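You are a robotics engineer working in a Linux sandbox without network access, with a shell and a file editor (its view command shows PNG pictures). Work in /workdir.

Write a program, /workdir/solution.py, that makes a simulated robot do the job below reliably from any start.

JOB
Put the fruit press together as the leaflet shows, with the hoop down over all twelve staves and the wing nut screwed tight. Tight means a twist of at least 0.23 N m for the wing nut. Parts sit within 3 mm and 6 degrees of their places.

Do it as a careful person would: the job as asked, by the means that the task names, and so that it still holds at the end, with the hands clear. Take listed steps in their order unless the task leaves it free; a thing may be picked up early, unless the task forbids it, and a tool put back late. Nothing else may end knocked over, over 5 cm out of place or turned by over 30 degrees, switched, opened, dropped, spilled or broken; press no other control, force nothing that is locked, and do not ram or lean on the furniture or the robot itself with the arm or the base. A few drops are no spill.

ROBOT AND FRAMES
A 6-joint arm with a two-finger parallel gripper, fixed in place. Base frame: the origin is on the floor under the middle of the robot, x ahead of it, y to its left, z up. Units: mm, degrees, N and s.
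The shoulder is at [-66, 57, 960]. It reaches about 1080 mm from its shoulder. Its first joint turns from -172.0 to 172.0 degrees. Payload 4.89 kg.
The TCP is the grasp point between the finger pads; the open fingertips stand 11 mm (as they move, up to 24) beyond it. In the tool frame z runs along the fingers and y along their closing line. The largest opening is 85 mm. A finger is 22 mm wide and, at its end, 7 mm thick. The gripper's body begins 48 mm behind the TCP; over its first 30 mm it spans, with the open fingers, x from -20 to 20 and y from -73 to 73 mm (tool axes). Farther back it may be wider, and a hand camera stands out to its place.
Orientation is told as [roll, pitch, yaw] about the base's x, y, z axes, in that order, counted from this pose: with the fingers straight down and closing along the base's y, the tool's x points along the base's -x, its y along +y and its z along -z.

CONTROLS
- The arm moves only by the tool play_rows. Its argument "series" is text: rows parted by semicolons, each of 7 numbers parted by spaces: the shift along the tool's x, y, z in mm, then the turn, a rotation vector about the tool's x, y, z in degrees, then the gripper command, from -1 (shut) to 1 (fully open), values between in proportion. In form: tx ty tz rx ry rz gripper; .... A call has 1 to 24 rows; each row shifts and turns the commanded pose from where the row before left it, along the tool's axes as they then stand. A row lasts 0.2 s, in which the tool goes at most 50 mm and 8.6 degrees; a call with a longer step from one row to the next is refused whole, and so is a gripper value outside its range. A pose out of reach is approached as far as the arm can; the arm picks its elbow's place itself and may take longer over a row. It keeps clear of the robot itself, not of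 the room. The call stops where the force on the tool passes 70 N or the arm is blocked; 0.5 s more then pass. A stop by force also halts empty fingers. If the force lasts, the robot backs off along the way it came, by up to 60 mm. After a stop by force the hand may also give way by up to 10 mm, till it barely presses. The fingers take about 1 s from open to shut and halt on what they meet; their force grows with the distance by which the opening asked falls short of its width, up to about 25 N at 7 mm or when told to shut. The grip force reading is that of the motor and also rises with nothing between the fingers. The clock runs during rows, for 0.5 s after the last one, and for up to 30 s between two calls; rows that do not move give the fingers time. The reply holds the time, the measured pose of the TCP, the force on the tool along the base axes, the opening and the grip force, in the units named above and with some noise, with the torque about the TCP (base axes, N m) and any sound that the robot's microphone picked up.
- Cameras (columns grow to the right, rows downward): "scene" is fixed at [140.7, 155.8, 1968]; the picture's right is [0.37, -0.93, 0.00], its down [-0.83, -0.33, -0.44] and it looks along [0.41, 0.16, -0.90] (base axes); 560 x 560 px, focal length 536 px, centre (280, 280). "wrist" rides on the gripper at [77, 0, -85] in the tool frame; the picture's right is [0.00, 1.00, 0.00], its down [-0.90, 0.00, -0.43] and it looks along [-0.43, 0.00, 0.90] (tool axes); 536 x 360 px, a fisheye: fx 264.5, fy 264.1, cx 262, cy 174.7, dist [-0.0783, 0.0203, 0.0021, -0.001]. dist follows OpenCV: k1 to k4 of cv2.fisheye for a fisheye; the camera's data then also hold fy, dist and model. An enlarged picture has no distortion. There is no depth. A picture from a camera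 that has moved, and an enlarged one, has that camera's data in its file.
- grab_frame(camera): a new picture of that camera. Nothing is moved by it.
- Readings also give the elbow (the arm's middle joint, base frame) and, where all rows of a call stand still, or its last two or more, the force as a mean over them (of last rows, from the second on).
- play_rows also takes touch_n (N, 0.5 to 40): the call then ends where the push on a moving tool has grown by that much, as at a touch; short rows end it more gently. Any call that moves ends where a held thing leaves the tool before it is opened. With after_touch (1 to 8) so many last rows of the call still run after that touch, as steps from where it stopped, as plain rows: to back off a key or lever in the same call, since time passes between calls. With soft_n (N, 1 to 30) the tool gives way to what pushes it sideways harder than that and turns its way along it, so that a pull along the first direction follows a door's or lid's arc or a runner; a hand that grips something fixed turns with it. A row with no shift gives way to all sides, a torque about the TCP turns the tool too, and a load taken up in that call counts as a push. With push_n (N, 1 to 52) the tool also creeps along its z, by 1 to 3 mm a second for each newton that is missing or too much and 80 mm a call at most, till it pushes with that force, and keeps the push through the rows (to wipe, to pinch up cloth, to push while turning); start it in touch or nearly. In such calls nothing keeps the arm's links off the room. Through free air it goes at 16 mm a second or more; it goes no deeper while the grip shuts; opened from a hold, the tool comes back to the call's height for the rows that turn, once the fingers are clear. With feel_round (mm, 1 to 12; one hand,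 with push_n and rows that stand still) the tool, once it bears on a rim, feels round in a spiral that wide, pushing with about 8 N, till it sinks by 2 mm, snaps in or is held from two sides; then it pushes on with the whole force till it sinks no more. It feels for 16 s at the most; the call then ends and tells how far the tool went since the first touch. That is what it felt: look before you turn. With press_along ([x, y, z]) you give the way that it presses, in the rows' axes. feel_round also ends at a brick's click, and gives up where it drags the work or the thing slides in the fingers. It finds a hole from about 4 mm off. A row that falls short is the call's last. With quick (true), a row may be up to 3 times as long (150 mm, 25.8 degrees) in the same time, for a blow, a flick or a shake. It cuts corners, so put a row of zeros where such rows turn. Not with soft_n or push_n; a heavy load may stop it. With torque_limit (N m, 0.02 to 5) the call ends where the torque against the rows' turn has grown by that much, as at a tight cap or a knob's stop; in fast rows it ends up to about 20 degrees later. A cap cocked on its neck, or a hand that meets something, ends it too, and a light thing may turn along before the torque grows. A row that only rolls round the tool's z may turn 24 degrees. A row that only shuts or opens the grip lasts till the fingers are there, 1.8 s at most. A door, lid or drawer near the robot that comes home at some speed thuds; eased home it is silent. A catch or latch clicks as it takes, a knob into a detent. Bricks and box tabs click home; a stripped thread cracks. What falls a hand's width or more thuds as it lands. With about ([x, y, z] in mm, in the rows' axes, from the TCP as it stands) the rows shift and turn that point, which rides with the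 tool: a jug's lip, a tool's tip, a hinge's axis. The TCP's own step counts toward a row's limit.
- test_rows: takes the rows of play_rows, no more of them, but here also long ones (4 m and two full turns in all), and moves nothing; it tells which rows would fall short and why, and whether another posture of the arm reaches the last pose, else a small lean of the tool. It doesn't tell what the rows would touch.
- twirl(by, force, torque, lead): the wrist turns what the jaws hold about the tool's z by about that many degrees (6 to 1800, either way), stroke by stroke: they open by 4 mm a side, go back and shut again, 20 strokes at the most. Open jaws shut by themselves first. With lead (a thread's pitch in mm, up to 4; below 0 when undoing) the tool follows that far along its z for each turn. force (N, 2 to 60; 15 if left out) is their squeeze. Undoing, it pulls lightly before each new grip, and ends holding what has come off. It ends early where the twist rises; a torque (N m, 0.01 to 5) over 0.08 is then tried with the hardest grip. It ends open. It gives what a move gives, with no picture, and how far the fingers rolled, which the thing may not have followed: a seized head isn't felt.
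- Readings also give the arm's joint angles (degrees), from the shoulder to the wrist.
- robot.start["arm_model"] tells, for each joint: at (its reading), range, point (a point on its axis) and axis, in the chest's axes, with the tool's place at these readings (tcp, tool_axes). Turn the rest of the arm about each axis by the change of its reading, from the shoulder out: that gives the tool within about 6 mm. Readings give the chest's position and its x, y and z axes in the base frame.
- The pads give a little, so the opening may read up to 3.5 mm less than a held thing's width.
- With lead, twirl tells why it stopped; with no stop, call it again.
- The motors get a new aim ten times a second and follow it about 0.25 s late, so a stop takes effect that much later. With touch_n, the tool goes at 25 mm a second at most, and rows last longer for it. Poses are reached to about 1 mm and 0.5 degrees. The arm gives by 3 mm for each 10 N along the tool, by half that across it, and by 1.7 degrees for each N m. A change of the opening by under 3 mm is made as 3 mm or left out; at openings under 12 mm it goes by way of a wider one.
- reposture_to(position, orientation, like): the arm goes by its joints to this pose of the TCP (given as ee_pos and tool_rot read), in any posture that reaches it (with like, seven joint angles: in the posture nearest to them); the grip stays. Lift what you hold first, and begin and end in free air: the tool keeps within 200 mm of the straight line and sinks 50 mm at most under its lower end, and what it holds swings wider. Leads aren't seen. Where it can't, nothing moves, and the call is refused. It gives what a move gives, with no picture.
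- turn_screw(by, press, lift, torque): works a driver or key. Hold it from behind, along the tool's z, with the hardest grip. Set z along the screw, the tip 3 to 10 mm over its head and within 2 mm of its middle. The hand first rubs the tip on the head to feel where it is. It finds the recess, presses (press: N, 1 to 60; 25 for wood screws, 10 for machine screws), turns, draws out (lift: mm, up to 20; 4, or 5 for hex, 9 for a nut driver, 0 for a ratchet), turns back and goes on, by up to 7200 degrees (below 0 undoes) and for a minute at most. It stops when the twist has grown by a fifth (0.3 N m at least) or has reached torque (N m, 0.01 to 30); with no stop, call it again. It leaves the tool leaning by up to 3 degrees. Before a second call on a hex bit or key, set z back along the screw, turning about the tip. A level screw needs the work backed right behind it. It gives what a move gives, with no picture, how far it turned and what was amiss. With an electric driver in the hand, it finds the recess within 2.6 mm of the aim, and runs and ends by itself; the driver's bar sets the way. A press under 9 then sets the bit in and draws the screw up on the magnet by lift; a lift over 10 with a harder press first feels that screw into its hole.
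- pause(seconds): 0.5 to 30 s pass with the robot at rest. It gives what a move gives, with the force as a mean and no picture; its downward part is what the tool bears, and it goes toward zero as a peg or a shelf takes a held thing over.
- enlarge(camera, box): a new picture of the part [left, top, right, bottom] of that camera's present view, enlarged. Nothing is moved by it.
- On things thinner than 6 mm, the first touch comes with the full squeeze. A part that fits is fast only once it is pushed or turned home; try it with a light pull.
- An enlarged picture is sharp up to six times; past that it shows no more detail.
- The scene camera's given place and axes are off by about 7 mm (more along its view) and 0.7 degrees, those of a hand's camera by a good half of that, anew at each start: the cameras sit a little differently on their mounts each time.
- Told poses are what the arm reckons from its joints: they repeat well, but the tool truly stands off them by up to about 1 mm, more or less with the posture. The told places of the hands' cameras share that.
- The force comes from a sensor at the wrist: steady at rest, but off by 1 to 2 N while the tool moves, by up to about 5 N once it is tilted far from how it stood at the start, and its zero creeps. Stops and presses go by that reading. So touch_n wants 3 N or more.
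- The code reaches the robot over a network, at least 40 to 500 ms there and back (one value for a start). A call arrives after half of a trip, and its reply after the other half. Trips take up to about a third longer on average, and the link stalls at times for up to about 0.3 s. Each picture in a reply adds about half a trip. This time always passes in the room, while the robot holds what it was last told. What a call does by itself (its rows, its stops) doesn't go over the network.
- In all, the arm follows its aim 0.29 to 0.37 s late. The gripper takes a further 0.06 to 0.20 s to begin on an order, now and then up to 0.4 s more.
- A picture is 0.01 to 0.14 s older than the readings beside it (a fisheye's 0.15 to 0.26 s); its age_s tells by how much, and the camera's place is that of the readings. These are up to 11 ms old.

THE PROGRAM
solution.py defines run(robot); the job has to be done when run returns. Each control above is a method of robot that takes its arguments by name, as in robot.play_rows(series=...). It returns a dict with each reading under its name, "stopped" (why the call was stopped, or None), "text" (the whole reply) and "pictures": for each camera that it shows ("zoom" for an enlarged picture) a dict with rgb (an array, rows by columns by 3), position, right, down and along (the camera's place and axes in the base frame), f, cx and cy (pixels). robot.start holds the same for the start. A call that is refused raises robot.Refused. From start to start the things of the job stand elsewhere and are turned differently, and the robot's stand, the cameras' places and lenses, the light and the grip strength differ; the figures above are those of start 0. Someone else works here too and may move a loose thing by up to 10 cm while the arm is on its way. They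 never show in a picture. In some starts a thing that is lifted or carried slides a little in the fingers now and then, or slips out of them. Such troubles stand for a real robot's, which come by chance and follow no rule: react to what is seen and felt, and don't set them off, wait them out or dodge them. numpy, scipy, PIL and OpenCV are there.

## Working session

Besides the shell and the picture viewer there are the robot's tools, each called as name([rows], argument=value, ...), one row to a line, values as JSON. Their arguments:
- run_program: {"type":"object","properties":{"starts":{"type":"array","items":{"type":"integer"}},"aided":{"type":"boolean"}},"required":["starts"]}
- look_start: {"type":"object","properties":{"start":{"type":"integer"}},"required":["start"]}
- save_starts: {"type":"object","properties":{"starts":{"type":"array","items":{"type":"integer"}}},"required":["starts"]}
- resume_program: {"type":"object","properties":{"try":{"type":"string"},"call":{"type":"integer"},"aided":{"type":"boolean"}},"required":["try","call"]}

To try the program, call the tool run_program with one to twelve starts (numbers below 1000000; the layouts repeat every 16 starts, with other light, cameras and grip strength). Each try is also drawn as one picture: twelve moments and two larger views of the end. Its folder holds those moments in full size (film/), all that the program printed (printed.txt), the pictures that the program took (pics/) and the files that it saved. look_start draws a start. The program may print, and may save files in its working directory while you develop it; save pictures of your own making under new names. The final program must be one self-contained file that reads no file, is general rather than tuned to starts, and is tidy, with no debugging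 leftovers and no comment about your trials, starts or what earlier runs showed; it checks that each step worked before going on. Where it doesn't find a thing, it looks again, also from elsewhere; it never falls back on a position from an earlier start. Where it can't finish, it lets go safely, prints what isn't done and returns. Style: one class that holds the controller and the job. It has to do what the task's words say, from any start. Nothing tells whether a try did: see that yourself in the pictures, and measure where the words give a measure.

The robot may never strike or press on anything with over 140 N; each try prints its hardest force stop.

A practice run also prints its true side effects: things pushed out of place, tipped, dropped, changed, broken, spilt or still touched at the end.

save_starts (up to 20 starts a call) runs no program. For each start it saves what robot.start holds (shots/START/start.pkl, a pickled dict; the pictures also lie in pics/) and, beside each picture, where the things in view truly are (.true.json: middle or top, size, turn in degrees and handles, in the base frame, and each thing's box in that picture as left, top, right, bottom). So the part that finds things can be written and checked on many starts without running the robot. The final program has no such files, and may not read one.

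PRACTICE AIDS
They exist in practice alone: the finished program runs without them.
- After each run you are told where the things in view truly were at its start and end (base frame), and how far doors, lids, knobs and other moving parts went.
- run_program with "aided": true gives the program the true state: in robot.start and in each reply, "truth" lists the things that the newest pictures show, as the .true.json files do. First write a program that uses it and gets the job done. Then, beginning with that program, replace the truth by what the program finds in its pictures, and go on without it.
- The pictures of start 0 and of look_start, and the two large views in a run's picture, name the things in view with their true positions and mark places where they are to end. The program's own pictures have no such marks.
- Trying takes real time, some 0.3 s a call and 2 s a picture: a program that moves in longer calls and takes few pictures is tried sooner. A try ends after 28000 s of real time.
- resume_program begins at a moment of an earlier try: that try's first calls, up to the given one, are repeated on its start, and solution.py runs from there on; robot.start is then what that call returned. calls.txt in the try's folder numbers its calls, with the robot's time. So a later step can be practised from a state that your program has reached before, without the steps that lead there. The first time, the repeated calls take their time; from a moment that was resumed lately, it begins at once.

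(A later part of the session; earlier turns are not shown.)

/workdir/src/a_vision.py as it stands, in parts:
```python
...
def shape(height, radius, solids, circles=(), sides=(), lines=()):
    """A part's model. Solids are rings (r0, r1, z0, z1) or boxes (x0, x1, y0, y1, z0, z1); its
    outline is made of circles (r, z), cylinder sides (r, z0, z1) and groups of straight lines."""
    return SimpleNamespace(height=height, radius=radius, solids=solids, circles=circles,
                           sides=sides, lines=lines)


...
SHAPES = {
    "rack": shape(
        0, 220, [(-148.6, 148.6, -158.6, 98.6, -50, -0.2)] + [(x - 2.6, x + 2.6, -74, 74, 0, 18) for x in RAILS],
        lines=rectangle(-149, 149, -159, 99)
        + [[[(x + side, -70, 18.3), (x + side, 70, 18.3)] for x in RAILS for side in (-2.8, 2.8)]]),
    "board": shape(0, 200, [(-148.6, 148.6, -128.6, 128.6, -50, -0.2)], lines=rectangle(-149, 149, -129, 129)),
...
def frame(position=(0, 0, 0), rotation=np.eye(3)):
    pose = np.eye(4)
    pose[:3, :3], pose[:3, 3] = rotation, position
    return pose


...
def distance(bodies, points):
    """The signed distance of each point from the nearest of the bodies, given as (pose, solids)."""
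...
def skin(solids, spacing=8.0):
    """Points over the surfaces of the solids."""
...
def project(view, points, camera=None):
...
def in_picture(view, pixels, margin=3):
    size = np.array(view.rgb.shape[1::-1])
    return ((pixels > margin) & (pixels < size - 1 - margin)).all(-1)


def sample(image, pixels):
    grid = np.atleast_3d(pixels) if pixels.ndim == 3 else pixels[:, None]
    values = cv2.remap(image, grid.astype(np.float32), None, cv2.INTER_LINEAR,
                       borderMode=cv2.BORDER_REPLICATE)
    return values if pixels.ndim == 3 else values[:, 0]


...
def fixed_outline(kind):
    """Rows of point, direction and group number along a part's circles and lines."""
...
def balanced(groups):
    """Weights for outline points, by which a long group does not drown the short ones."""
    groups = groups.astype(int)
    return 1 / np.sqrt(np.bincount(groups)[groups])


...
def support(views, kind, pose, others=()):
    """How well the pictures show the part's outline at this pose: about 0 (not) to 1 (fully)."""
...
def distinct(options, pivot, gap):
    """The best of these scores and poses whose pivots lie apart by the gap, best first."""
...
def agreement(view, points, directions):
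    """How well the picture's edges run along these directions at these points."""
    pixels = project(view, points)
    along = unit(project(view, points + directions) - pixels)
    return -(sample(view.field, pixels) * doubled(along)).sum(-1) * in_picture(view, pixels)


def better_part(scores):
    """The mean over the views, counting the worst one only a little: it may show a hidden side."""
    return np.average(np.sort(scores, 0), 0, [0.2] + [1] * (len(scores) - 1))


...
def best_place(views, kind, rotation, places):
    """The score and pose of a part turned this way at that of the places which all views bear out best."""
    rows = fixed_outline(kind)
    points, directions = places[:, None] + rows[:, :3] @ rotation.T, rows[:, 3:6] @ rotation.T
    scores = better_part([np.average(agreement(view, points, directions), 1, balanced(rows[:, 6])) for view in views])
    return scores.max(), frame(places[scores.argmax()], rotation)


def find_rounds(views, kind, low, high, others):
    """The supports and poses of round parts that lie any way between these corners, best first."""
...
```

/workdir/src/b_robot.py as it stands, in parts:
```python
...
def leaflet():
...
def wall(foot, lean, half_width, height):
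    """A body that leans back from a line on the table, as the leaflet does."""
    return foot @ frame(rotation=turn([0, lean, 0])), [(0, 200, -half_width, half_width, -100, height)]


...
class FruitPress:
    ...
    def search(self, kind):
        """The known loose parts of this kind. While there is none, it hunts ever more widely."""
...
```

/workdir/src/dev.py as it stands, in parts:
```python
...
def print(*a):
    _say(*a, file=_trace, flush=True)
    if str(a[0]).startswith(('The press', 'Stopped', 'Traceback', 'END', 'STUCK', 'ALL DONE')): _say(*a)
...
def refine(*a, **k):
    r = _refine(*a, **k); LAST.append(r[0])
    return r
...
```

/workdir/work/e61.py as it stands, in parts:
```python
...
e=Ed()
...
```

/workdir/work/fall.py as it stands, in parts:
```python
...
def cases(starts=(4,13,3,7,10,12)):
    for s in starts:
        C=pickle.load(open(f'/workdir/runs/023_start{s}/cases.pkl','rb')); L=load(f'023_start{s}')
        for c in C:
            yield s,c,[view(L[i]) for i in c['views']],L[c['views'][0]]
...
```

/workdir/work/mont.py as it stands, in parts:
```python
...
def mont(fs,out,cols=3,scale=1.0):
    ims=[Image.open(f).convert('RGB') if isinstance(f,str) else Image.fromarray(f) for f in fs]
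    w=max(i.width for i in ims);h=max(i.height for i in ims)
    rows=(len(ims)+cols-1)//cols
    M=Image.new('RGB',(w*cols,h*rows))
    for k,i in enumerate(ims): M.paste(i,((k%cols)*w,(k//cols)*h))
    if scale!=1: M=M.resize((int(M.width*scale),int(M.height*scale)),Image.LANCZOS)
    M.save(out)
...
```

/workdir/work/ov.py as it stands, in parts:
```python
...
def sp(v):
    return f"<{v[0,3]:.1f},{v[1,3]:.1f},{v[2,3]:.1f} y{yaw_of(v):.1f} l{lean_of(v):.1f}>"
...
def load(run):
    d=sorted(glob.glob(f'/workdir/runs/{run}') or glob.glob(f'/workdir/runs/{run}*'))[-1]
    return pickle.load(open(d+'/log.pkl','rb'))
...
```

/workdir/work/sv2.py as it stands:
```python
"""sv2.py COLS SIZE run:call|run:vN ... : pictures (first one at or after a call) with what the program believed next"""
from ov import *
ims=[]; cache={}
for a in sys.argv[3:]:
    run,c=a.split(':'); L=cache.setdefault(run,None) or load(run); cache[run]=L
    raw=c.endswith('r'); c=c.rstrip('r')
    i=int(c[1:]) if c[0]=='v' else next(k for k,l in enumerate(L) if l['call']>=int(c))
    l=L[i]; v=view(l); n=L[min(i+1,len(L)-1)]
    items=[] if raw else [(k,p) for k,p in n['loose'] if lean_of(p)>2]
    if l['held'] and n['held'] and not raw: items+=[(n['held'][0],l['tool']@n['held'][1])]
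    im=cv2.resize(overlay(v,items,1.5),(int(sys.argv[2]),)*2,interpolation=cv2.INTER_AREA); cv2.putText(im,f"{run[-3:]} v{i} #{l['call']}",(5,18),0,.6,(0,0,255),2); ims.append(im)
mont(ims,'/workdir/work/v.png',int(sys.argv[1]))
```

View /workdir/work/v.png

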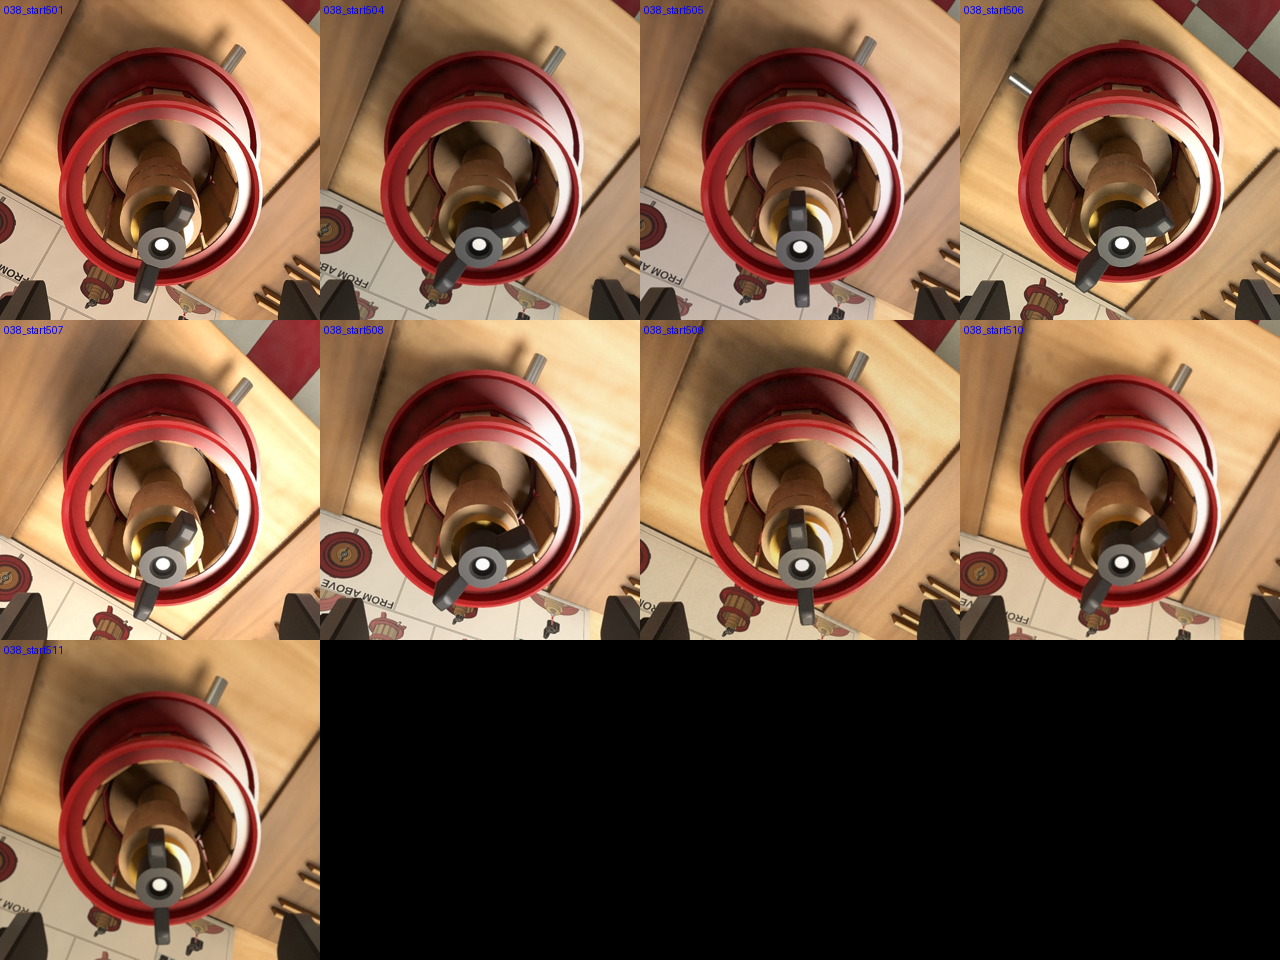

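```bash
cd /workdir && awk '/> fit_in\(wing nut/,/place\(wing nut/' runs/038_start511/trace.txt | sed -E 's/^ +//; s/,\[ns.*\)/)/' | grep -v "^admit  |" | cut -c1-170; grep -m1 -E "admit.*nut" runs/038_start511/trace.txt | grep -oE "nut<[^>]*>s[0-9.]*"; cd work; python - <<'E'
from ov import *
L=load('038_start504'); print([(i,l['call']) for i,l in enumerate(L) if l['nseated'] in (14,15) and not l['held']])
E
python sv2.py 3 450 038_start511:503 038_start511:506 038_start504:362r
```

```text
#499 t1084 real1558 > fit_in(wing nut)
#501 trued [-0.7  1.1  1.3] [ 0.   0.2 -0.3] -> [0.3 0.6 0. ]
#503 review(nut<610.5,460.7,903.1 y46.7 l23.9>s0.47) = view108
#503 rate nut<610.5,460.7,903.1 y46.7 l23.9>s0.47 n12 cost 1067 w28 o44 <613.7,460.8,934.9 y20.6 l2.1> room -4.1 0.2s
remeasure nut <610.5,460.7,903.1 y46.7 l23.9> -> <610.4,461.2,902.9 y46.5 l24.0> = True near 0.68 view109
#508 t1099 play{'touch_n': 5} n4 ok=False <614.5,460.3,951.9 y20.7 l3.1> err[ 0.7 -0.5 17.3][0.1 0.1 0.4] F[0.3 0.6 0.7] M[-0.07 0.08 -0.02] w44.4
#509 grasp(nut<610.4,461.2,902.9 y46.5 l24.0>s0.47,ns) = False w44.4
forget nut<610.4,461.2,902.9 y46.5 l24.0>s0.47
#509 t1101 real1570 > hunt([616.7 462.8 917.5])
admit nut<610.0,460.7,903.6 y46.4 l24.3>s0.47 | of ['nut', 'stray', 0.36] 
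#522 hunt([616.7 462.8 917.5]) = None
#522 rate nut<610.0,460.7,903.6 y46.4 l24.3>s0.47 n12 cost 1260 w28 o44 <613.4,460.8,935.3 y20.4 l2.3> room -4.1 0.4s
remeasure nut <610.0,460.7,903.6 y46.4 l24.3> -> <609.9,460.9,903.7 y46.3 l24.3> = True near 0.69 view114
#530 grasp(nut<609.9,460.9,903.7 y46.3 l24.3>s0.47,ns) = True w26.8
#530 pick(wing nut) = None
#532 trued [ 0.2 -1.4 -0.3] [-0.3 -0.  -0.3] -> [ 0.1 -0.4  0.7]
#533 bring(wing nut) = 225.00
#534 measure_held() = None s[0.53,0.50,0.14] moved<0.4,-0.2,-0.8 y-8.6 l0.7>[ 0.2 -0.6 -8.6] w26.8
#535 track_pan(view116) = True  pan<475.3,214.2,898.5 y-179.8 l0.0> s[0.61]
#537 t1181 play{'touch_n': 5} n16 ok=False <467.2,210.3,1138.3 y25.7 l24.5> err[ 0.7  0.1 14.4][-0.1  0.2 -0. ] F[0.5 0.2 1.1] M[0.02 0.08 -0.02] w26.8
#537 lower(wing nut,225.00,[0. 0.]) = True gap-0.6
#537 place(wing nut) = True
nut<610.0,459.7,903.6 y46.3 l23.5>s0.47
[(82, 368), (83, 372), (84, 375), (87, 391), (88, 394), (89, 397)]
```

View /workdir/work/v.png

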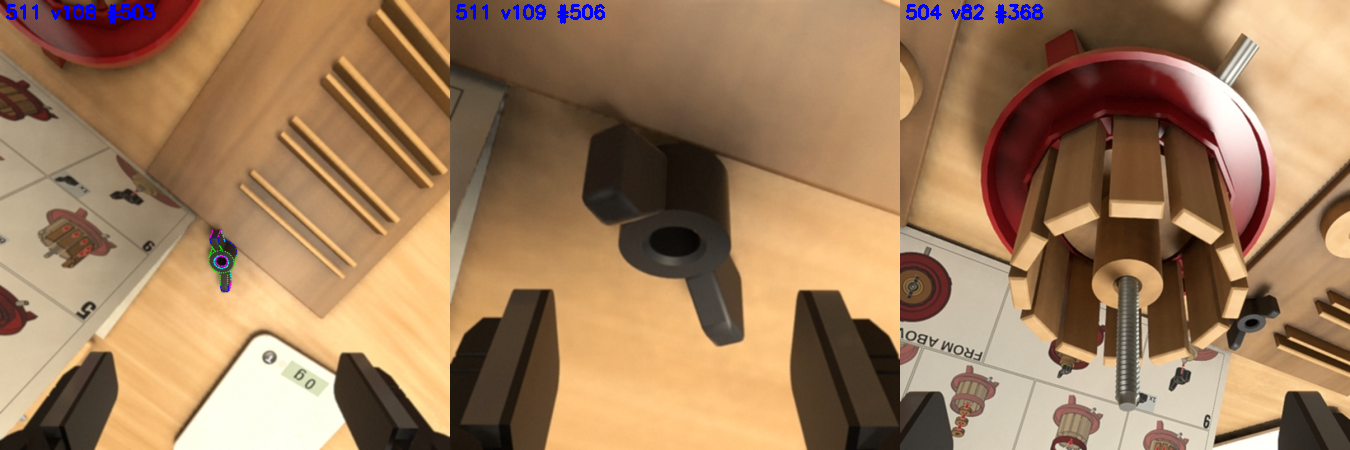

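```bash
cd /workdir; cp -r src work/src_038; cat work/ov.py; cd work; cat > n1.py <<'E'
from ov import *
import re,time
def hunts(run):
    L=load(run); out=[]
    for l in open(f'/workdir/runs/{run}/trace.txt'):
        m=re.search(r'#(\d+) t\d+ real\d+ > hunt',l)
        if m:
            idx=[i for i,e in enumerate(L) if e['call']>int(m[1])][:4]
            if len(idx)==4 and L[idx[0]]['nseated']==19: out.append(idx)
    return L,out
if __name__=='__main__':
    for run in ('030_start400','030_start407','038_start501','038_start510','038_start511'):
        L,H=hunts(run); print(run,[(h[0],tuple(np.round(L[h[0]]['point'][:2]).astype(int).tolist())) for h in H][:17])
E
python n1.py; python - <<'E'
import pickle,glob
for f in sorted(glob.glob('/workdir/runs/028*/cases.pkl')):
    c=pickle.load(open(f,'rb')); print(f[-22:-10],[(x[0] if not isinstance(x,dict) else x.get('kind')) for x in c][:12])
E
```

```text
import sys,pickle,time,glob; sys.path.insert(0,'/workdir/work')
from mont import mont
exec(open('/workdir/src/a_vision.py').read()+open('/workdir/src/b_robot.py').read())
np.set_printoptions(suppress=True,precision=1,linewidth=200)
def sp(v):
    return f"<{v[0,3]:.1f},{v[1,3]:.1f},{v[2,3]:.1f} y{yaw_of(v):.1f} l{lean_of(v):.1f}>"
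def overlay(v,items,scale=2,others=()):
    im=cv2.resize(v.rgb,None,fx=scale,fy=scale,interpolation=cv2.INTER_CUBIC).copy()
    for kind,pose in items:
        pts,d,g=outline(v,kind,pose,others)
        if not len(pts): continue
        px=project(v,carry(pose,pts))
        for (x,y),gg in zip(px,g):
            cv2.circle(im,(int(round((x+.5)*scale-.5)),int(round((y+.5)*scale-.5))),1,[(0,255,0),(0,255,255),(255,0,255),(0,0,255)][gg%4],-1)
    return im
def load(run):
    d=sorted(glob.glob(f'/workdir/runs/{run}') or glob.glob(f'/workdir/runs/{run}*'))[-1]
    return pickle.load(open(d+'/log.pkl','rb'))
def view(l,mount=None):
    t=l['told']
    return make_view(dict(rgb=cv2.imdecode(l['png'],1),position=t[:3,3],right=t[:3,0],down=t[:3,1],along=t[:3,2],f=l['f'],cx=l['centre'][0],cy=l['centre'][1]),l['mount'] if mount is None else np.array(mount,float),[(l['tool'],hand_solids(round(l['width'])))])
030_start400 [(140, (635, 288)), (144, (635, 288)), (148, (488, 695)), (152, (521, 121)), (156, (619, 456)), (160, (619, 56)), (164, (619, 256)), (168, (619, 656)), (172, (619, -144)), (176, (635, 288)), (180, (675, 420)), (184, (635, 288)), (188, (488, 695)), (192, (521, 121)), (196, (619, 456)), (200, (619, 56)), (204, (619, 256))]
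030_start407 [(161, (448, 225)), (165, (448, 225)), (169, (473, -10)), (173, (395, 56)), (177, (427, 381)), (181, (427, -19)), (185, (427, 181)), (190, (427, 581)), (194, (427, -219)), (198, (448, 225)), (202, (473, -10)), (206, (395, 56)), (210, (537, 382)), (214, (537, -18)), (218, (537, 182)), (222, (537, 582)), (226, (537, -218))]
038_start501 [(130, (513, 666))]
038_start510 [(110, (625, 516))]
038_start511 [(110, (617, 463))]
028_start304 ['strainer', 'ram', 'block', 'hoop', 'washer', 'nut', 'block', 'ram', 'block', 'washer', 'nut', 'block']
028_start305 ['strainer', 'ram', 'block', 'hoop', 'washer', 'nut', 'block', 'ram', 'block', 'block', 'ram']
028_start307 ['strainer', 'ram', 'block', 'hoop', 'washer', 'nut', 'block', 'strainer', 'ram', 'block', 'hoop', 'nut']
028_start310 ['strainer', 'ram', 'block', 'hoop', 'washer', 'nut', 'nut', 'nut']
028_start312 ['strainer', 'ram', 'block', 'hoop', 'washer', 'nut', 'block', 'strainer', 'block', 'washer', 'block', 'block']
028_start315 ['strainer', 'ram', 'block', 'hoop', 'washer', 'nut', 'block', 'strainer', 'ram', 'block', 'block']
```

```bash
cd /workdir/work && cat > nutf.py <<'E'
def dark_grey(view):
    """How much each pixel looks like the nut's plastic, from 0 to 1."""
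    rgb = cv2.GaussianBlur(view.rgb.astype(np.float32), (0, 0), 1.0)
    bright = rgb.max(2)
    grey = np.clip((0.34 - np.ptp(rgb, axis=2) / (bright + 15)) / 0.1, 0, 1)
    return grey * np.clip((0.8 - bright / np.percentile(bright, 80)) / 0.15, 0, 1)


def find_nuts(views, low, high, others):
    """The supports and poses of nuts that lie any way between these corners, best first. They are
    guessed by the dark shape that they leave in all views."""
    def darkness(points, blur):
        pixels = [project(view, points) for view in views]
        return better_part([sample(cv2.GaussianBlur(mask, (0, 0), blur), there) * in_picture(view, there)
                            for view, mask, there in zip(views, masks, pixels)])

    masks, pivot = [dark_grey(view) for view in views], np.array([0, 0, 16])
    grid = np.stack(np.meshgrid(*map(np.arange, low, high, [6] * 3), indexing="ij"), -1)
    scores = darkness(grid.reshape(-1, *grid.shape[2:]), 12).reshape(grid.shape[:3])
    peaks = (scores == maximum_filter(scores, 5)) & (scores > 0.3)
    spots = grid[peaks][np.argsort(-scores[peaks])]
    points = skin(SHAPES["nut"].solids, 12)[::2] - pivot
    rotations = Rotation.random(1500, random_state=0).as_matrix()
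    shifts = np.array(list(product(range(-6, 7, 2), repeat=3)))
    found = []
    for spot in spots[distance(others, spots) > 5][:4]:
        turned = points @ rotations.transpose(0, 2, 1) + spot
        guesses = []
        for i in np.argsort(-darkness(turned, 4).mean(1))[:40]:
            place = spot + shifts[darkness(turned[i] + shifts[:, None], 1.5).mean(1).argmax()]
            guesses.append(best_place(views, "nut", rotations[i], place + shifts / 2 - rotations[i] @ pivot))
        found += [refine(views, "nut", pose, [1.5, 1.5, 1.5, 5, 5, 6], others, pivot, 1)
                  for _, pose in sorted(guesses, key=lambda guess: -guess[0])[:5]]
    return distinct(found, pivot, 9)
E
cat > n2.py <<'E'
from n1 import *
exec(open('nutf.py').read())
import ov
for k in ('dark_grey','find_nuts'): pass
def others(l):
    st=leaflet()[:l['nseated']]; pan=l['pan']; rack=l['boards'][0]
    return [(pan,SHAPES['pan'].solids+SHAPES['spout'].solids)]+[(pan@s.seat,SHAPES[s.kind].solids) for s in st]+[(rack,SHAPES['rack'].solids[1:]),wall(rack@frame([147,-301,-10]),30,211,300)]
def test(tag,L,idx):
    V=[view(L[i]) for i in idx]; l=L[idx[0]]; spot=np.array(l['point'])
    sp_=(spot-[230,230,24],spot+[230,230,220],others(l))
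    t=time.time(); a=find_nuts(V,*sp_); t=time.time()-t
    b=find_rounds(V,'nut',*sp_) if OLD else []
    print(tag,idx[0],f'{t:.0f}s',' '.join(f'{s:.2f}{sp(p)}' for s,p in a[:2]),'| old',' '.join(f'{s:.2f}{sp(p)}' for s,p in b[:1]),flush=True)
OLD=len(sys.argv)>1
if __name__=='__main__':
    for run,sel in (('030_start400',(140,144,156,164,176,180,196,160)),('030_start407',(161,165,177,185,198)),('038_start501',(130,)),('038_start510',(110,)),('038_start511',(110,))):
        L=load(run)
        for i in sel: test(run[-3:],L,range(i,i+4))
E
python n2.py old
```

```text
400 140 11s 0.16<418.9,268.4,1038.4 y-19.4 l121.6> 0.15<660.7,444.7,920.1 y100.2 l108.9> | old 0.44<660.7,412.1,920.2 y41.5 l86.5>
400 144 11s 0.19<752.5,136.6,1059.8 y133.8 l103.4> 0.13<673.3,412.0,914.4 y-86.9 l47.7> | old 0.18<730.2,374.9,948.5 y158.7 l74.6>
400 156 11s 0.12<406.9,361.5,911.5 y90.5 l131.3> 0.09<410.4,525.7,919.2 y-72.7 l135.4> | old 0.25<595.3,378.4,956.0 y35.1 l75.5>
400 164 11s 0.13<438.7,217.0,1013.2 y-75.1 l110.0> 0.07<407.0,142.6,920.4 y-108.6 l120.3> | old 0.26<767.7,140.2,899.8 y25.7 l56.3>
400 176 10s 0.14<674.7,411.9,911.2 y-87.3 l46.9> 0.13<506.2,245.7,1099.5 y90.8 l70.4> | old 0.55<660.8,411.7,920.4 y44.7 l86.1>
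400 180 11s 0.18<674.1,406.5,925.3 y127.1 l109.5> 0.16<580.9,393.6,1126.5 y-55.6 l46.8> | old 0.22<693.7,269.9,954.5 y78.7 l81.5>
400 196 10s 0.11<461.4,427.1,1025.3 y-92.9 l84.4> 0.09<406.2,569.4,951.8 y-94.2 l105.7> | old 0.16<686.7,314.4,946.7 y26.0 l71.2>
400 160 10s 0.13<424.3,-6.1,986.9 y96.1 l131.5> 0.10<404.3,166.7,898.2 y88.3 l99.7> | old 0.20<688.4,197.3,1012.1 y-121.8 l133.0>
407 161 12s 0.48<455.7,246.2,1057.3 y-118.3 l27.9> 0.14<238.8,213.3,990.0 y-88.7 l106.2> | old 0.16<374.0,139.4,1030.3 y-24.9 l93.6>
407 165 11s 0.50<455.9,245.6,1056.8 y-118.7 l26.0> 0.18<355.4,213.7,1139.4 y-89.6 l91.0> | old 0.20<534.0,321.9,947.5 y162.5 l78.2>
407 177 11s 0.13<441.1,235.2,1062.2 y1.3 l66.6> 0.08<191.7,377.5,926.6 y91.3 l42.7> | old 0.24<514.8,568.0,911.8 y-167.2 l91.5>
407 185 11s 0.31<453.1,240.0,1056.4 y-118.9 l9.1> 0.12<203.5,154.9,988.8 y111.6 l110.9> | old 0.20<564.4,83.7,907.7 y40.8 l42.1>
407 198 11s 0.51<456.1,246.0,1057.1 y-118.5 l26.8> 0.14<633.9,459.6,932.4 y-76.3 l109.2> | old 0.27<456.2,245.8,1057.0 y142.7 l26.5>
Still running in the background as job /tmp/bash_jobs.1000/00e88921bd92 (pid 8216).
```

```bash
cd /workdir/work && kill -- -$(cat /tmp/bash_jobs.1000/00e88921bd92/pid) 2>/dev/null; cat > n3.py <<'E'
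from n1 import *
exec(open('nutf.py').read())
L=load('030_start400'); ims=[]; ms=[]
P=np.array([668,405,921.])
for i in (176,177,178,179,156,157,158,159):
    v=view(L[i]); x,y=np.clip(project(v,P),70,466).astype(int); m=dark_grey(v)
    c=v.rgb[y-70:y+70,x-70:x+70]; ims.append(cv2.resize(c,(160,160))); ms.append(cv2.resize(np.dstack([m[y-70:y+70,x-70:x+70]*255]*3).astype(np.uint8),(160,160)))
    print(i,v.rgb[y,x],np.percentile(v.rgb.max(2),80),end='; ')
mont(ims+ms,'/workdir/work/v.png',8)
E
python n3.py
```

```text
176 [64 58 53] 195.0; 177 [33 23 13] 193.0; 178 [43 32 24] 205.0; 179 [187 151 113] 198.0; 156 [107 100  97] 211.0; 157 [38 26 14] 215.0; 158 [59 43 30] 210.0; 159 [36 26 19] 211.0; 
```

View /workdir/work/v.png

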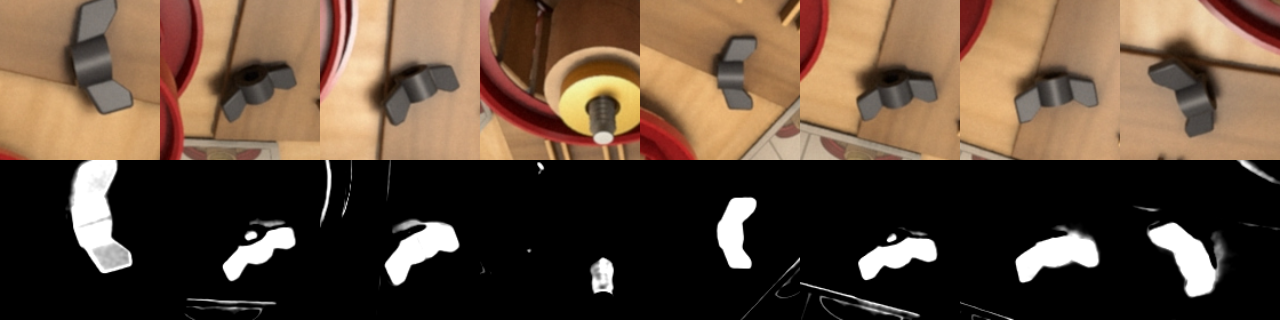

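```bash
cd /workdir/work && cat > nutf.py <<'E'
def dark_grey(view):
    """How much each pixel looks like the nut's plastic, from 0 to 1."""
    rgb = cv2.GaussianBlur(view.rgb.astype(np.float32), (0, 0), 1.0)
    bright = rgb.max(2)
    grey = np.clip((0.34 - np.ptp(rgb, axis=2) / (bright + 15)) / 0.1, 0, 1)
    return grey * np.clip((0.8 - bright / np.percentile(bright, 80)) / 0.15, 0, 1)


def find_nuts(views, low, high, others):
    """The supports and poses of nuts that lie any way between these corners, best first. They are
    guessed by the dark shape that they leave in all views."""
    def blobs(fine, coarse):
        return [cv2.GaussianBlur(mask, (0, 0), fine) - cv2.GaussianBlur(mask, (0, 0), coarse)
                for mask in map(dark_grey, views)]

    def darkness(images, points):
        pixels = [project(view, points) for view in views]
        return better_part([sample(image, there) * in_picture(view, there)
                            for view, image, there in zip(views, images, pixels)])

    grid = np.stack(np.meshgrid(*map(np.arange, low, high, [6] * 3), indexing="ij"), -1)
    scores = darkness(blobs(13, 40), grid.reshape(-1, *grid.shape[2:])).reshape(grid.shape[:3])
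    peaks = (scores == maximum_filter(scores, 5)) & (scores > 0.15)
    spots = grid[peaks][np.argsort(-scores[peaks])]
    if DEBUG: print([(s.tolist(), round(float(v), 2)) for s, v in zip(spots.astype(int), np.sort(scores[peaks])[::-1])][:5])
    pivot, images, found = np.array([0, 0, 16]), blobs(2.5, 40), []
    rotations = Rotation.random(1200, random_state=0).as_matrix()
    turned = (skin(SHAPES["nut"].solids, 12)[::3] - pivot) @ rotations.transpose(0, 2, 1)
    shifts = np.array(list(product((-1, 0, 1), repeat=3)))
    for spot in spots[distance(others, spots) > 5][:3]:
        scores = np.array([darkness(images, turned + place).mean(1) for place in spot + 4 * shifts])
        guesses = [best_place(views, "nut", rotations[i],
                              spot + 4 * shifts[scores[:, i].argmax()] + 1.5 * shifts - rotations[i] @ pivot)
                   for i in np.argsort(-scores.max(0))[:24]]
        found += [refine(views, "nut", pose, [1.5, 1.5, 1.5, 6, 6, 6], others, pivot, 1)
                  for _, pose in sorted(guesses, key=lambda guess: -guess[0])[:6]]
    return distinct(found, pivot, 9)
E
sed -i "s/^OLD=.*/OLD=False; DEBUG=len(sys.argv)>1/" n2.py; timeout 500 python n2.py | cut -c1-150
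```

```text
400 140 6s 0.11<417.9,229.2,893.1 y4.3 l63.5> 0.10<660.2,433.1,906.5 y29.8 l63.5> | old 
400 144 5s 0.34<659.0,413.3,922.0 y-144.7 l86.9> 0.16<399.0,216.2,906.1 y-179.8 l118.5> | old 
400 156 5s 0.16<683.2,423.3,918.9 y-152.0 l100.6> 0.15<393.4,522.8,900.5 y160.7 l123.7> | old 
400 164 6s 0.24<659.7,413.0,923.5 y45.5 l82.3> 0.15<451.5,223.7,1001.6 y-1.5 l85.1> | old 
400 176 5s 0.34<660.4,412.5,922.8 y-126.2 l79.9> 0.10<751.1,143.6,1047.7 y-92.5 l101.1> | old 
400 180 5s 0.41<661.8,412.3,918.0 y54.7 l83.0> 0.11<464.8,407.1,1006.7 y-173.4 l65.6> | old 
400 196 5s 0.46<660.2,411.6,922.0 y38.9 l87.0> 0.16<660.0,415.7,925.9 y53.6 l74.8> | old 
400 160 5s 0.15<520.2,52.8,1111.8 y90.2 l28.2> 0.08<526.9,55.5,1139.4 y-114.5 l147.9> | old 
407 161 6s 0.15<221.6,214.4,998.8 y174.3 l102.9> 0.12<460.7,238.5,1081.7 y33.8 l128.4> | old 
407 165 5s 0.12<585.5,95.2,1017.3 y-169.6 l119.3> 0.11<444.0,244.2,1066.8 y171.0 l92.7> | old 
407 177 5s 0.13<453.4,230.9,1061.6 y-153.1 l85.6> 0.11<218.9,434.4,925.9 y90.5 l73.0> | old 
407 185 5s 0.13<447.5,232.4,1069.6 y-124.9 l60.2> 0.10<210.5,96.8,931.1 y113.8 l131.9> | old 
407 198 4s 0.17<244.8,153.2,956.1 y14.2 l62.2> 0.17<230.6,157.6,940.5 y-89.2 l105.3> | old 
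501 130 4s 0.13<598.0,721.1,1076.3 y66.5 l34.3> 0.05<695.1,848.2,934.4 y21.4 l77.6> | old 
510 110 4s 0.13<606.8,428.7,929.2 y-173.8 l76.9> 0.08<723.5,620.0,1043.9 y-111.7 l60.0> | old 
511 110 5s 0.13<605.5,456.9,915.1 y28.5 l49.1> 0.09<535.3,483.1,1088.7 y-75.2 l72.7> | old 
```

```bash
cd /workdir/work && python - <<'E'
s=open('nutf.py').read()
i=s.index('    pivot, images, found')
s=s[:i]+'''    pivot, images, found = np.array([0, 0, 16]), blobs(2.0, 40), []
    points, random = skin(SHAPES["nut"].solids, 12)[::2] - pivot, np.random.default_rng(0)
    for spot in spots[distance(others, spots) > 5][:3]:
        rotations, places = Rotation.random(100, random_state=0), np.tile(spot, (100, 1))
        for reach in (30, 22, 15, 10, 7, 5, 3, 2):
            turns = Rotation.from_rotvec(random.normal(0, reach, (3000, 3)), degrees=True)
            rotations = turns * rotations[np.arange(3000) % 100]
            places = places[np.arange(3000) % 100] + random.normal(0, reach / 7, (3000, 3))
            scores = darkness(images, points @ rotations.as_matrix().transpose(0, 2, 1) + places[:, None]).mean(1)
            best = 100 * scores.reshape(30, 100).argmax(0) + np.arange(100)
            rotations, places = rotations[best], places[best]
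        guesses = distinct([(score, frame(place, rotation) @ frame(-pivot)) for score, place, rotation
                            in zip(scores[best], places, rotations.as_matrix())], [0, 0, 45], 8)
        if DEBUG: print([f'{s:.2f}{sp(p)}' for s, p in guesses[:3]])
        found += [refine(views, "nut", pose, [1.5, 1.5, 1.5, 5, 5, 5], others, pivot, 1) for _, pose in guesses[:5]]
    return distinct(found, pivot, 9)
'''
open('nutf.py','w').write(s)
E
timeout 560 python n2.py | cut -c1-110
```

```text
400 140 5s 0.08<678.0,415.2,906.4 y97.6 l42.0> 0.08<660.7,438.3,921.4 y137.8 l127.7> | old 
400 144 4s 0.24<660.1,413.2,929.9 y158.4 l116.0> 0.08<666.6,410.3,923.6 y87.1 l74.4> | old 
400 156 5s 0.11<664.6,430.2,927.7 y143.1 l118.3> 0.11<398.8,378.2,878.6 y-85.6 l65.9> | old 
400 164 5s 0.17<661.1,430.3,931.2 y-71.0 l129.3> 0.07<437.3,234.1,998.7 y-88.1 l110.2> | old 
400 176 5s 0.13<661.7,417.3,934.5 y139.6 l129.3> 0.10<739.3,159.0,1023.2 y-22.4 l58.4> | old 
400 180 5s 0.13<662.4,425.7,917.1 y138.3 l110.3> 0.06<444.2,394.1,1020.8 y28.2 l121.0> | old 
400 196 5s 0.12<660.6,426.8,922.3 y134.8 l115.6> 0.11<661.0,429.6,931.4 y144.7 l123.3> | old 
400 160 5s 0.11<519.3,59.0,1112.9 y93.9 l24.7> 0.08<512.2,48.7,1119.6 y71.3 l49.4> | old 
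407 161 5s 0.49<455.7,245.5,1057.0 y-118.8 l25.9> 0.12<230.8,222.1,998.9 y-83.7 l114.0> | old 
407 165 5s 0.20<460.4,251.9,1061.5 y-119.9 l45.3> 0.12<584.4,111.7,1003.8 y91.9 l86.5> | old 
407 177 5s 0.10<443.7,242.2,1057.9 y147.5 l70.0> 0.08<226.8,319.3,954.3 y87.7 l103.7> | old 
407 185 5s 0.14<455.8,243.0,1090.9 y-118.2 l161.2> 0.09<209.1,102.5,918.7 y-86.3 l104.5> | old 
407 198 5s 0.23<460.2,242.4,1057.7 y-122.9 l26.5> 0.13<228.6,133.3,947.7 y88.1 l99.2> | old 
501 130 5s 0.11<705.0,886.3,912.0 y-72.0 l127.6> 0.08<726.8,860.8,908.6 y-48.1 l74.7> | old 
510 110 5s 0.17<609.5,412.6,932.7 y-107.7 l108.9> 0.05<737.7,627.1,1046.0 y-46.8 l79.1> | old 
511 110 5s 0.14<630.6,473.6,925.9 y43.6 l117.4> 0.06<524.9,462.5,1096.6 y-123.3 l88.7> | old 
```

```bash
cd /workdir/work && python - <<'E'
s=open('nutf.py').read()
i=s.index('    pivot, images, found')
s=s[:i]+'''    pivot, images, found = np.array([0, 0, 16]), blobs(2.0, 90), []
    rows, random = fixed_outline("nut")[::2], np.random.default_rng(0)
    for spot in spots[distance(others, spots) > 5][:2]:
        rotations, places = Rotation.random(150, random_state=0), np.tile(spot, (150, 1))
        for reach in (25, 18, 13, 9, 7, 5, 4, 3, 2):
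            parents = np.arange(3000) % len(places)
            rotations = Rotation.from_rotvec(random.normal(0, reach, (3000, 3)), degrees=True) * rotations[parents]
            places = places[parents] + random.normal(0, reach / 5, (3000, 3))
            back = rotations.as_matrix().transpose(0, 2, 1)
            points = (rows[:, :3] - pivot) @ back + places[:, None]
            scores = np.average(W * darkness(images, points) + better_part(
                [agreement(view, points, rows[:, 3:6] @ back) for view in views]), 1, balanced(rows[:, 6]))
            best = np.argsort(-scores)[:12 * reach]
            rotations, places = rotations[best], places[best]
        guesses = distinct([(score, frame(place, rotation) @ frame(-pivot)) for score, place, rotation
                            in zip(scores[best], places, rotations.as_matrix())], [0, 0, 45], 5)
        if DEBUG: print([f'{s:.2f}{sp(p)}' for s, p in guesses[:3]])
        found += [refine(views, "nut", pose, [1.5, 1.5, 1.5, 4, 4, 4], others, pivot, 1) for _, pose in guesses[:4]]
    return distinct(found, pivot, 9)
W = 0.6
'''
open('nutf.py','w').write(s)
E
timeout 570 python n2.py | cut -c1-70
```

```text
400 140 6s 0.13<403.8,251.4,899.5 y-88.8 l80.7> 0.09<661.7,448.5,913.7
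400 144 6s 0.16<402.3,241.8,893.4 y69.1 l75.6> 0.16<405.3,244.4,900.3 
400 156 6s 0.15<683.3,408.9,911.0 y-66.4 l69.5> 0.12<665.3,440.8,905.4
400 164 6s 0.11<681.0,406.8,910.5 y118.1 l50.6> 0.10<406.4,148.7,910.6
400 176 6s 0.55<660.8,411.7,920.2 y44.6 l86.1> 0.09<438.0,273.9,963.5 
400 180 6s 0.47<661.7,411.8,919.6 y51.3 l84.3> 0.07<474.7,405.2,998.9 
400 196 7s 0.19<419.6,442.0,901.1 y-169.9 l67.6> 0.17<674.8,407.7,926.
400 160 6s 0.16<430.6,16.4,1001.3 y-152.3 l122.9> 0.07<421.6,1.6,983.5
407 161 6s 0.49<455.7,245.7,1057.0 y-118.6 l26.6> 0.03<323.1,161.6,104
407 165 6s 0.51<455.7,245.6,1056.7 y-118.5 l25.9> 0.08<563.2,370.2,998
407 177 6s 0.49<456.0,245.8,1056.6 y61.9 l26.2> 0.05<220.6,313.5,933.2
407 185 7s 0.46<455.5,245.7,1056.8 y61.6 l25.6> 0.09<224.1,94.2,909.6 
407 198 6s 0.51<455.8,246.0,1057.0 y61.7 l26.4> 0.16<229.8,140.6,940.2
501 130 6s 0.09<724.0,866.9,888.2 y-36.4 l37.3> 0.06<708.0,842.3,914.8
510 110 6s 0.57<616.9,426.1,909.8 y-85.0 l1.4> 0.13<713.5,595.7,1042.7
511 110 6s 0.47<610.4,460.7,903.8 y46.8 l23.5> 0.11<501.8,476.5,1088.9
```

```bash
cd /workdir/work && cat > n4.py <<'E'
import sys; sys.argv.append('d')
from n2 import *
for run,sel in (('030_start400',(144,156,164)),('038_start501',(130,))):
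    L=load(run)
    for i in sel: test(run[-3:],L,range(i,i+4))
V=[view(L[i]) for i in range(130,134)]; ims=[];ms=[]
for v in V:
    x,y=np.clip(project(v,np.array([517,686,915.])),70,466).astype(int); m=dark_grey(v)
    ims.append(cv2.resize(v.rgb[y-70:y+70,x-70:x+70],(160,160))); ms.append(cv2.resize(np.dstack([m[y-70:y+70,x-70:x+70]*255]*3).astype(np.uint8),(160,160)))
mont(ims+ms,'/workdir/work/v.png',8)
E
timeout 500 python n4.py | cut -c1-170
```

```text
[([668, 424, 924], 0.46), ([410, 214, 900], 0.28), ([404, 328, 912], 0.28), ([734, 154, 1062], 0.28), ([620, 256, 1104], 0.27)]
['0.72<675.7,408.5,924.4 y-59.7 l67.9>']
['0.42<388.8,221.7,904.5 y-141.7 l120.2>', '0.42<402.3,240.8,892.2 y69.5 l77.8>', '0.41<404.9,244.4,902.4 y-97.8 l79.0>']
400 144 7s 0.16<402.3,241.8,893.4 y69.1 l75.6> 0.16<405.3,244.4,900.3 y-95.9 l77.9> | old 
[([670, 423, 918], 0.49), ([400, 525, 894], 0.39), ([400, 369, 900], 0.39), ([448, 387, 1020], 0.33), ([520, 327, 1068], 0.33)]
['0.82<683.3,409.1,912.0 y-66.7 l69.6>', '0.81<665.9,440.6,903.9 y122.2 l77.0>']
['0.58<420.7,509.5,903.8 y178.4 l69.2>']
400 156 6s 0.15<683.3,408.9,911.0 y-66.4 l69.5> 0.12<665.3,440.8,905.4 y121.2 l79.1> | old 
[([412, 151, 918], 0.41), ([670, 421, 924], 0.41), ([436, 217, 1008], 0.33), ([436, 139, 996], 0.33), ([412, 241, 918], 0.31)]
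['0.51<407.0,147.8,909.7 y-87.6 l80.2>', '0.51<409.8,145.8,921.1 y-85.9 l80.1>']
['0.70<681.8,408.4,908.6 y120.7 l47.3>']
400 164 6s 0.11<681.0,406.8,910.5 y118.1 l50.6> 0.10<406.4,148.7,910.6 y-90.1 l78.9> | old 
[([715, 855, 943], 0.58), ([721, 873, 925], 0.58), ([607, 723, 1087], 0.33), ([637, 759, 1045], 0.32), ([649, 657, 1111], 0.31)]
['0.70<707.9,843.2,914.4 y-33.2 l42.9>']
['0.73<723.9,868.2,888.5 y-33.8 l44.0>']
501 130 6s 0.09<724.0,866.9,888.2 y-36.4 l37.3> 0.06<708.0,842.3,914.8 y-29.7 l40.2> | old 
```

View /workdir/work/v.png

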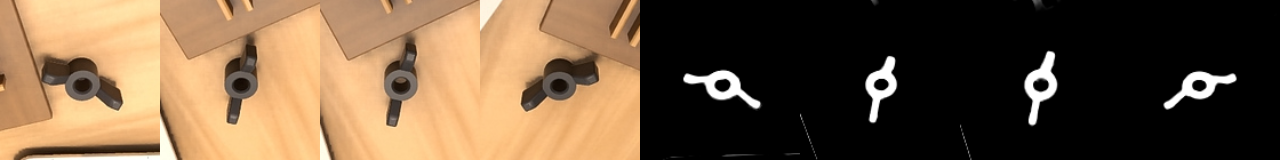

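```bash
cd /workdir/work && python - <<'E'
s=open('nutf.py').read()
i=s.index('    pivot, images, found')
s=s[:i]+'''    pivot, images, found = np.array([0, 0, 16]), blobs(2.0, 90), []
    rows, random = fixed_outline("nut")[::2], np.random.default_rng(0)
    resting = Rotation.from_euler("xz", list(product((15, 90, 150), range(0, 360, 15))), degrees=True)
    count = len(resting)
    for spot in spots[distance(others, spots) > 5][:3]:
        rotations, places, parents = resting, np.tile(spot, (count, 1)), np.arange(40 * count) % count
        for reach in (8, 6, 5, 4, 3, 2):
            jolts = random.normal(0, reach, (2, len(parents), 3)) * (np.arange(len(parents)) >= count)[:, None]
            rotations = Rotation.from_rotvec(jolts[0], degrees=True) * rotations[parents]
            places = places[parents] + jolts[1] / 3
            back = rotations.as_matrix().transpose(0, 2, 1)
            points = (rows[:, :3] - pivot) @ back + places[:, None]
            scores = np.average(W * darkness(images, points) + better_part(
                [agreement(view, points, rows[:, 3:6] @ back) for view in views]), 1, balanced(rows[:, 6]))
            best = count * scores.reshape(-1, count).argmax(0) + np.arange(count)
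            rotations, places = rotations[best], places[best]
        guesses = [(score, frame(place, rotation) @ frame(-pivot)) for score, place, rotation
                            in zip(scores[best], places, rotations.as_matrix())]
        guesses = sorted(((support(views, "nut", pose, others), pose) for _, pose in distinct(guesses, [0,0,60], 3)[:20]), key=lambda g: -g[0])
        if DEBUG: print([f'{s:.2f}{sp(p)}' for s, p in guesses[:3]])
        found += [refine(views, "nut", pose, [1.5, 1.5, 1.5, 4, 4, 4], others, pivot, 1) for _, pose in guesses[:3]]
    return distinct(found, pivot, 9)
W = 0.3
'''
open('nutf.py','w').write(s)
E
timeout 570 python n2.py | cut -c1-56
```

```text
400 140 9s 0.32<664.4,412.9,913.3 y73.4 l75.0> 0.16<402.
400 144 9s 0.52<660.4,411.5,921.3 y40.9 l87.0> 0.21<423.
400 156 9s 0.47<660.8,411.9,920.8 y46.6 l85.7> 0.14<398.
400 164 9s 0.44<660.6,412.0,920.7 y39.0 l87.2> 0.23<679.
400 176 10s 0.54<660.8,411.8,920.3 y43.8 l86.3> 0.16<437
400 180 9s 0.47<661.4,411.9,919.5 y49.2 l84.9> 0.22<663.
400 196 9s 0.45<661.5,411.5,920.2 y53.6 l83.8> 0.23<418.
400 160 9s 0.19<445.0,12.0,986.0 y-155.6 l88.5> 0.13<515
407 161 9s 0.49<455.5,245.5,1056.6 y-118.6 l25.3> 0.17<2
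407 165 9s 0.51<455.7,245.6,1056.7 y-118.5 l25.9> 0.26<5
407 177 8s 0.49<456.0,245.7,1056.6 y61.7 l26.0> 0.17<203
407 185 9s 0.46<455.4,245.7,1056.7 y-118.2 l25.4> 0.11<1
407 198 8s 0.51<455.9,245.9,1056.9 y-118.6 l26.1> 0.20<2
501 130 7s 0.09<624.0,721.3,1105.0 y68.1 l151.1> 0.09<71
510 110 8s 0.57<616.9,425.9,909.7 y94.8 l1.6> 0.09<722.8
511 110 9s 0.48<610.5,460.8,903.8 y-133.2 l23.4> 0.24<58
```

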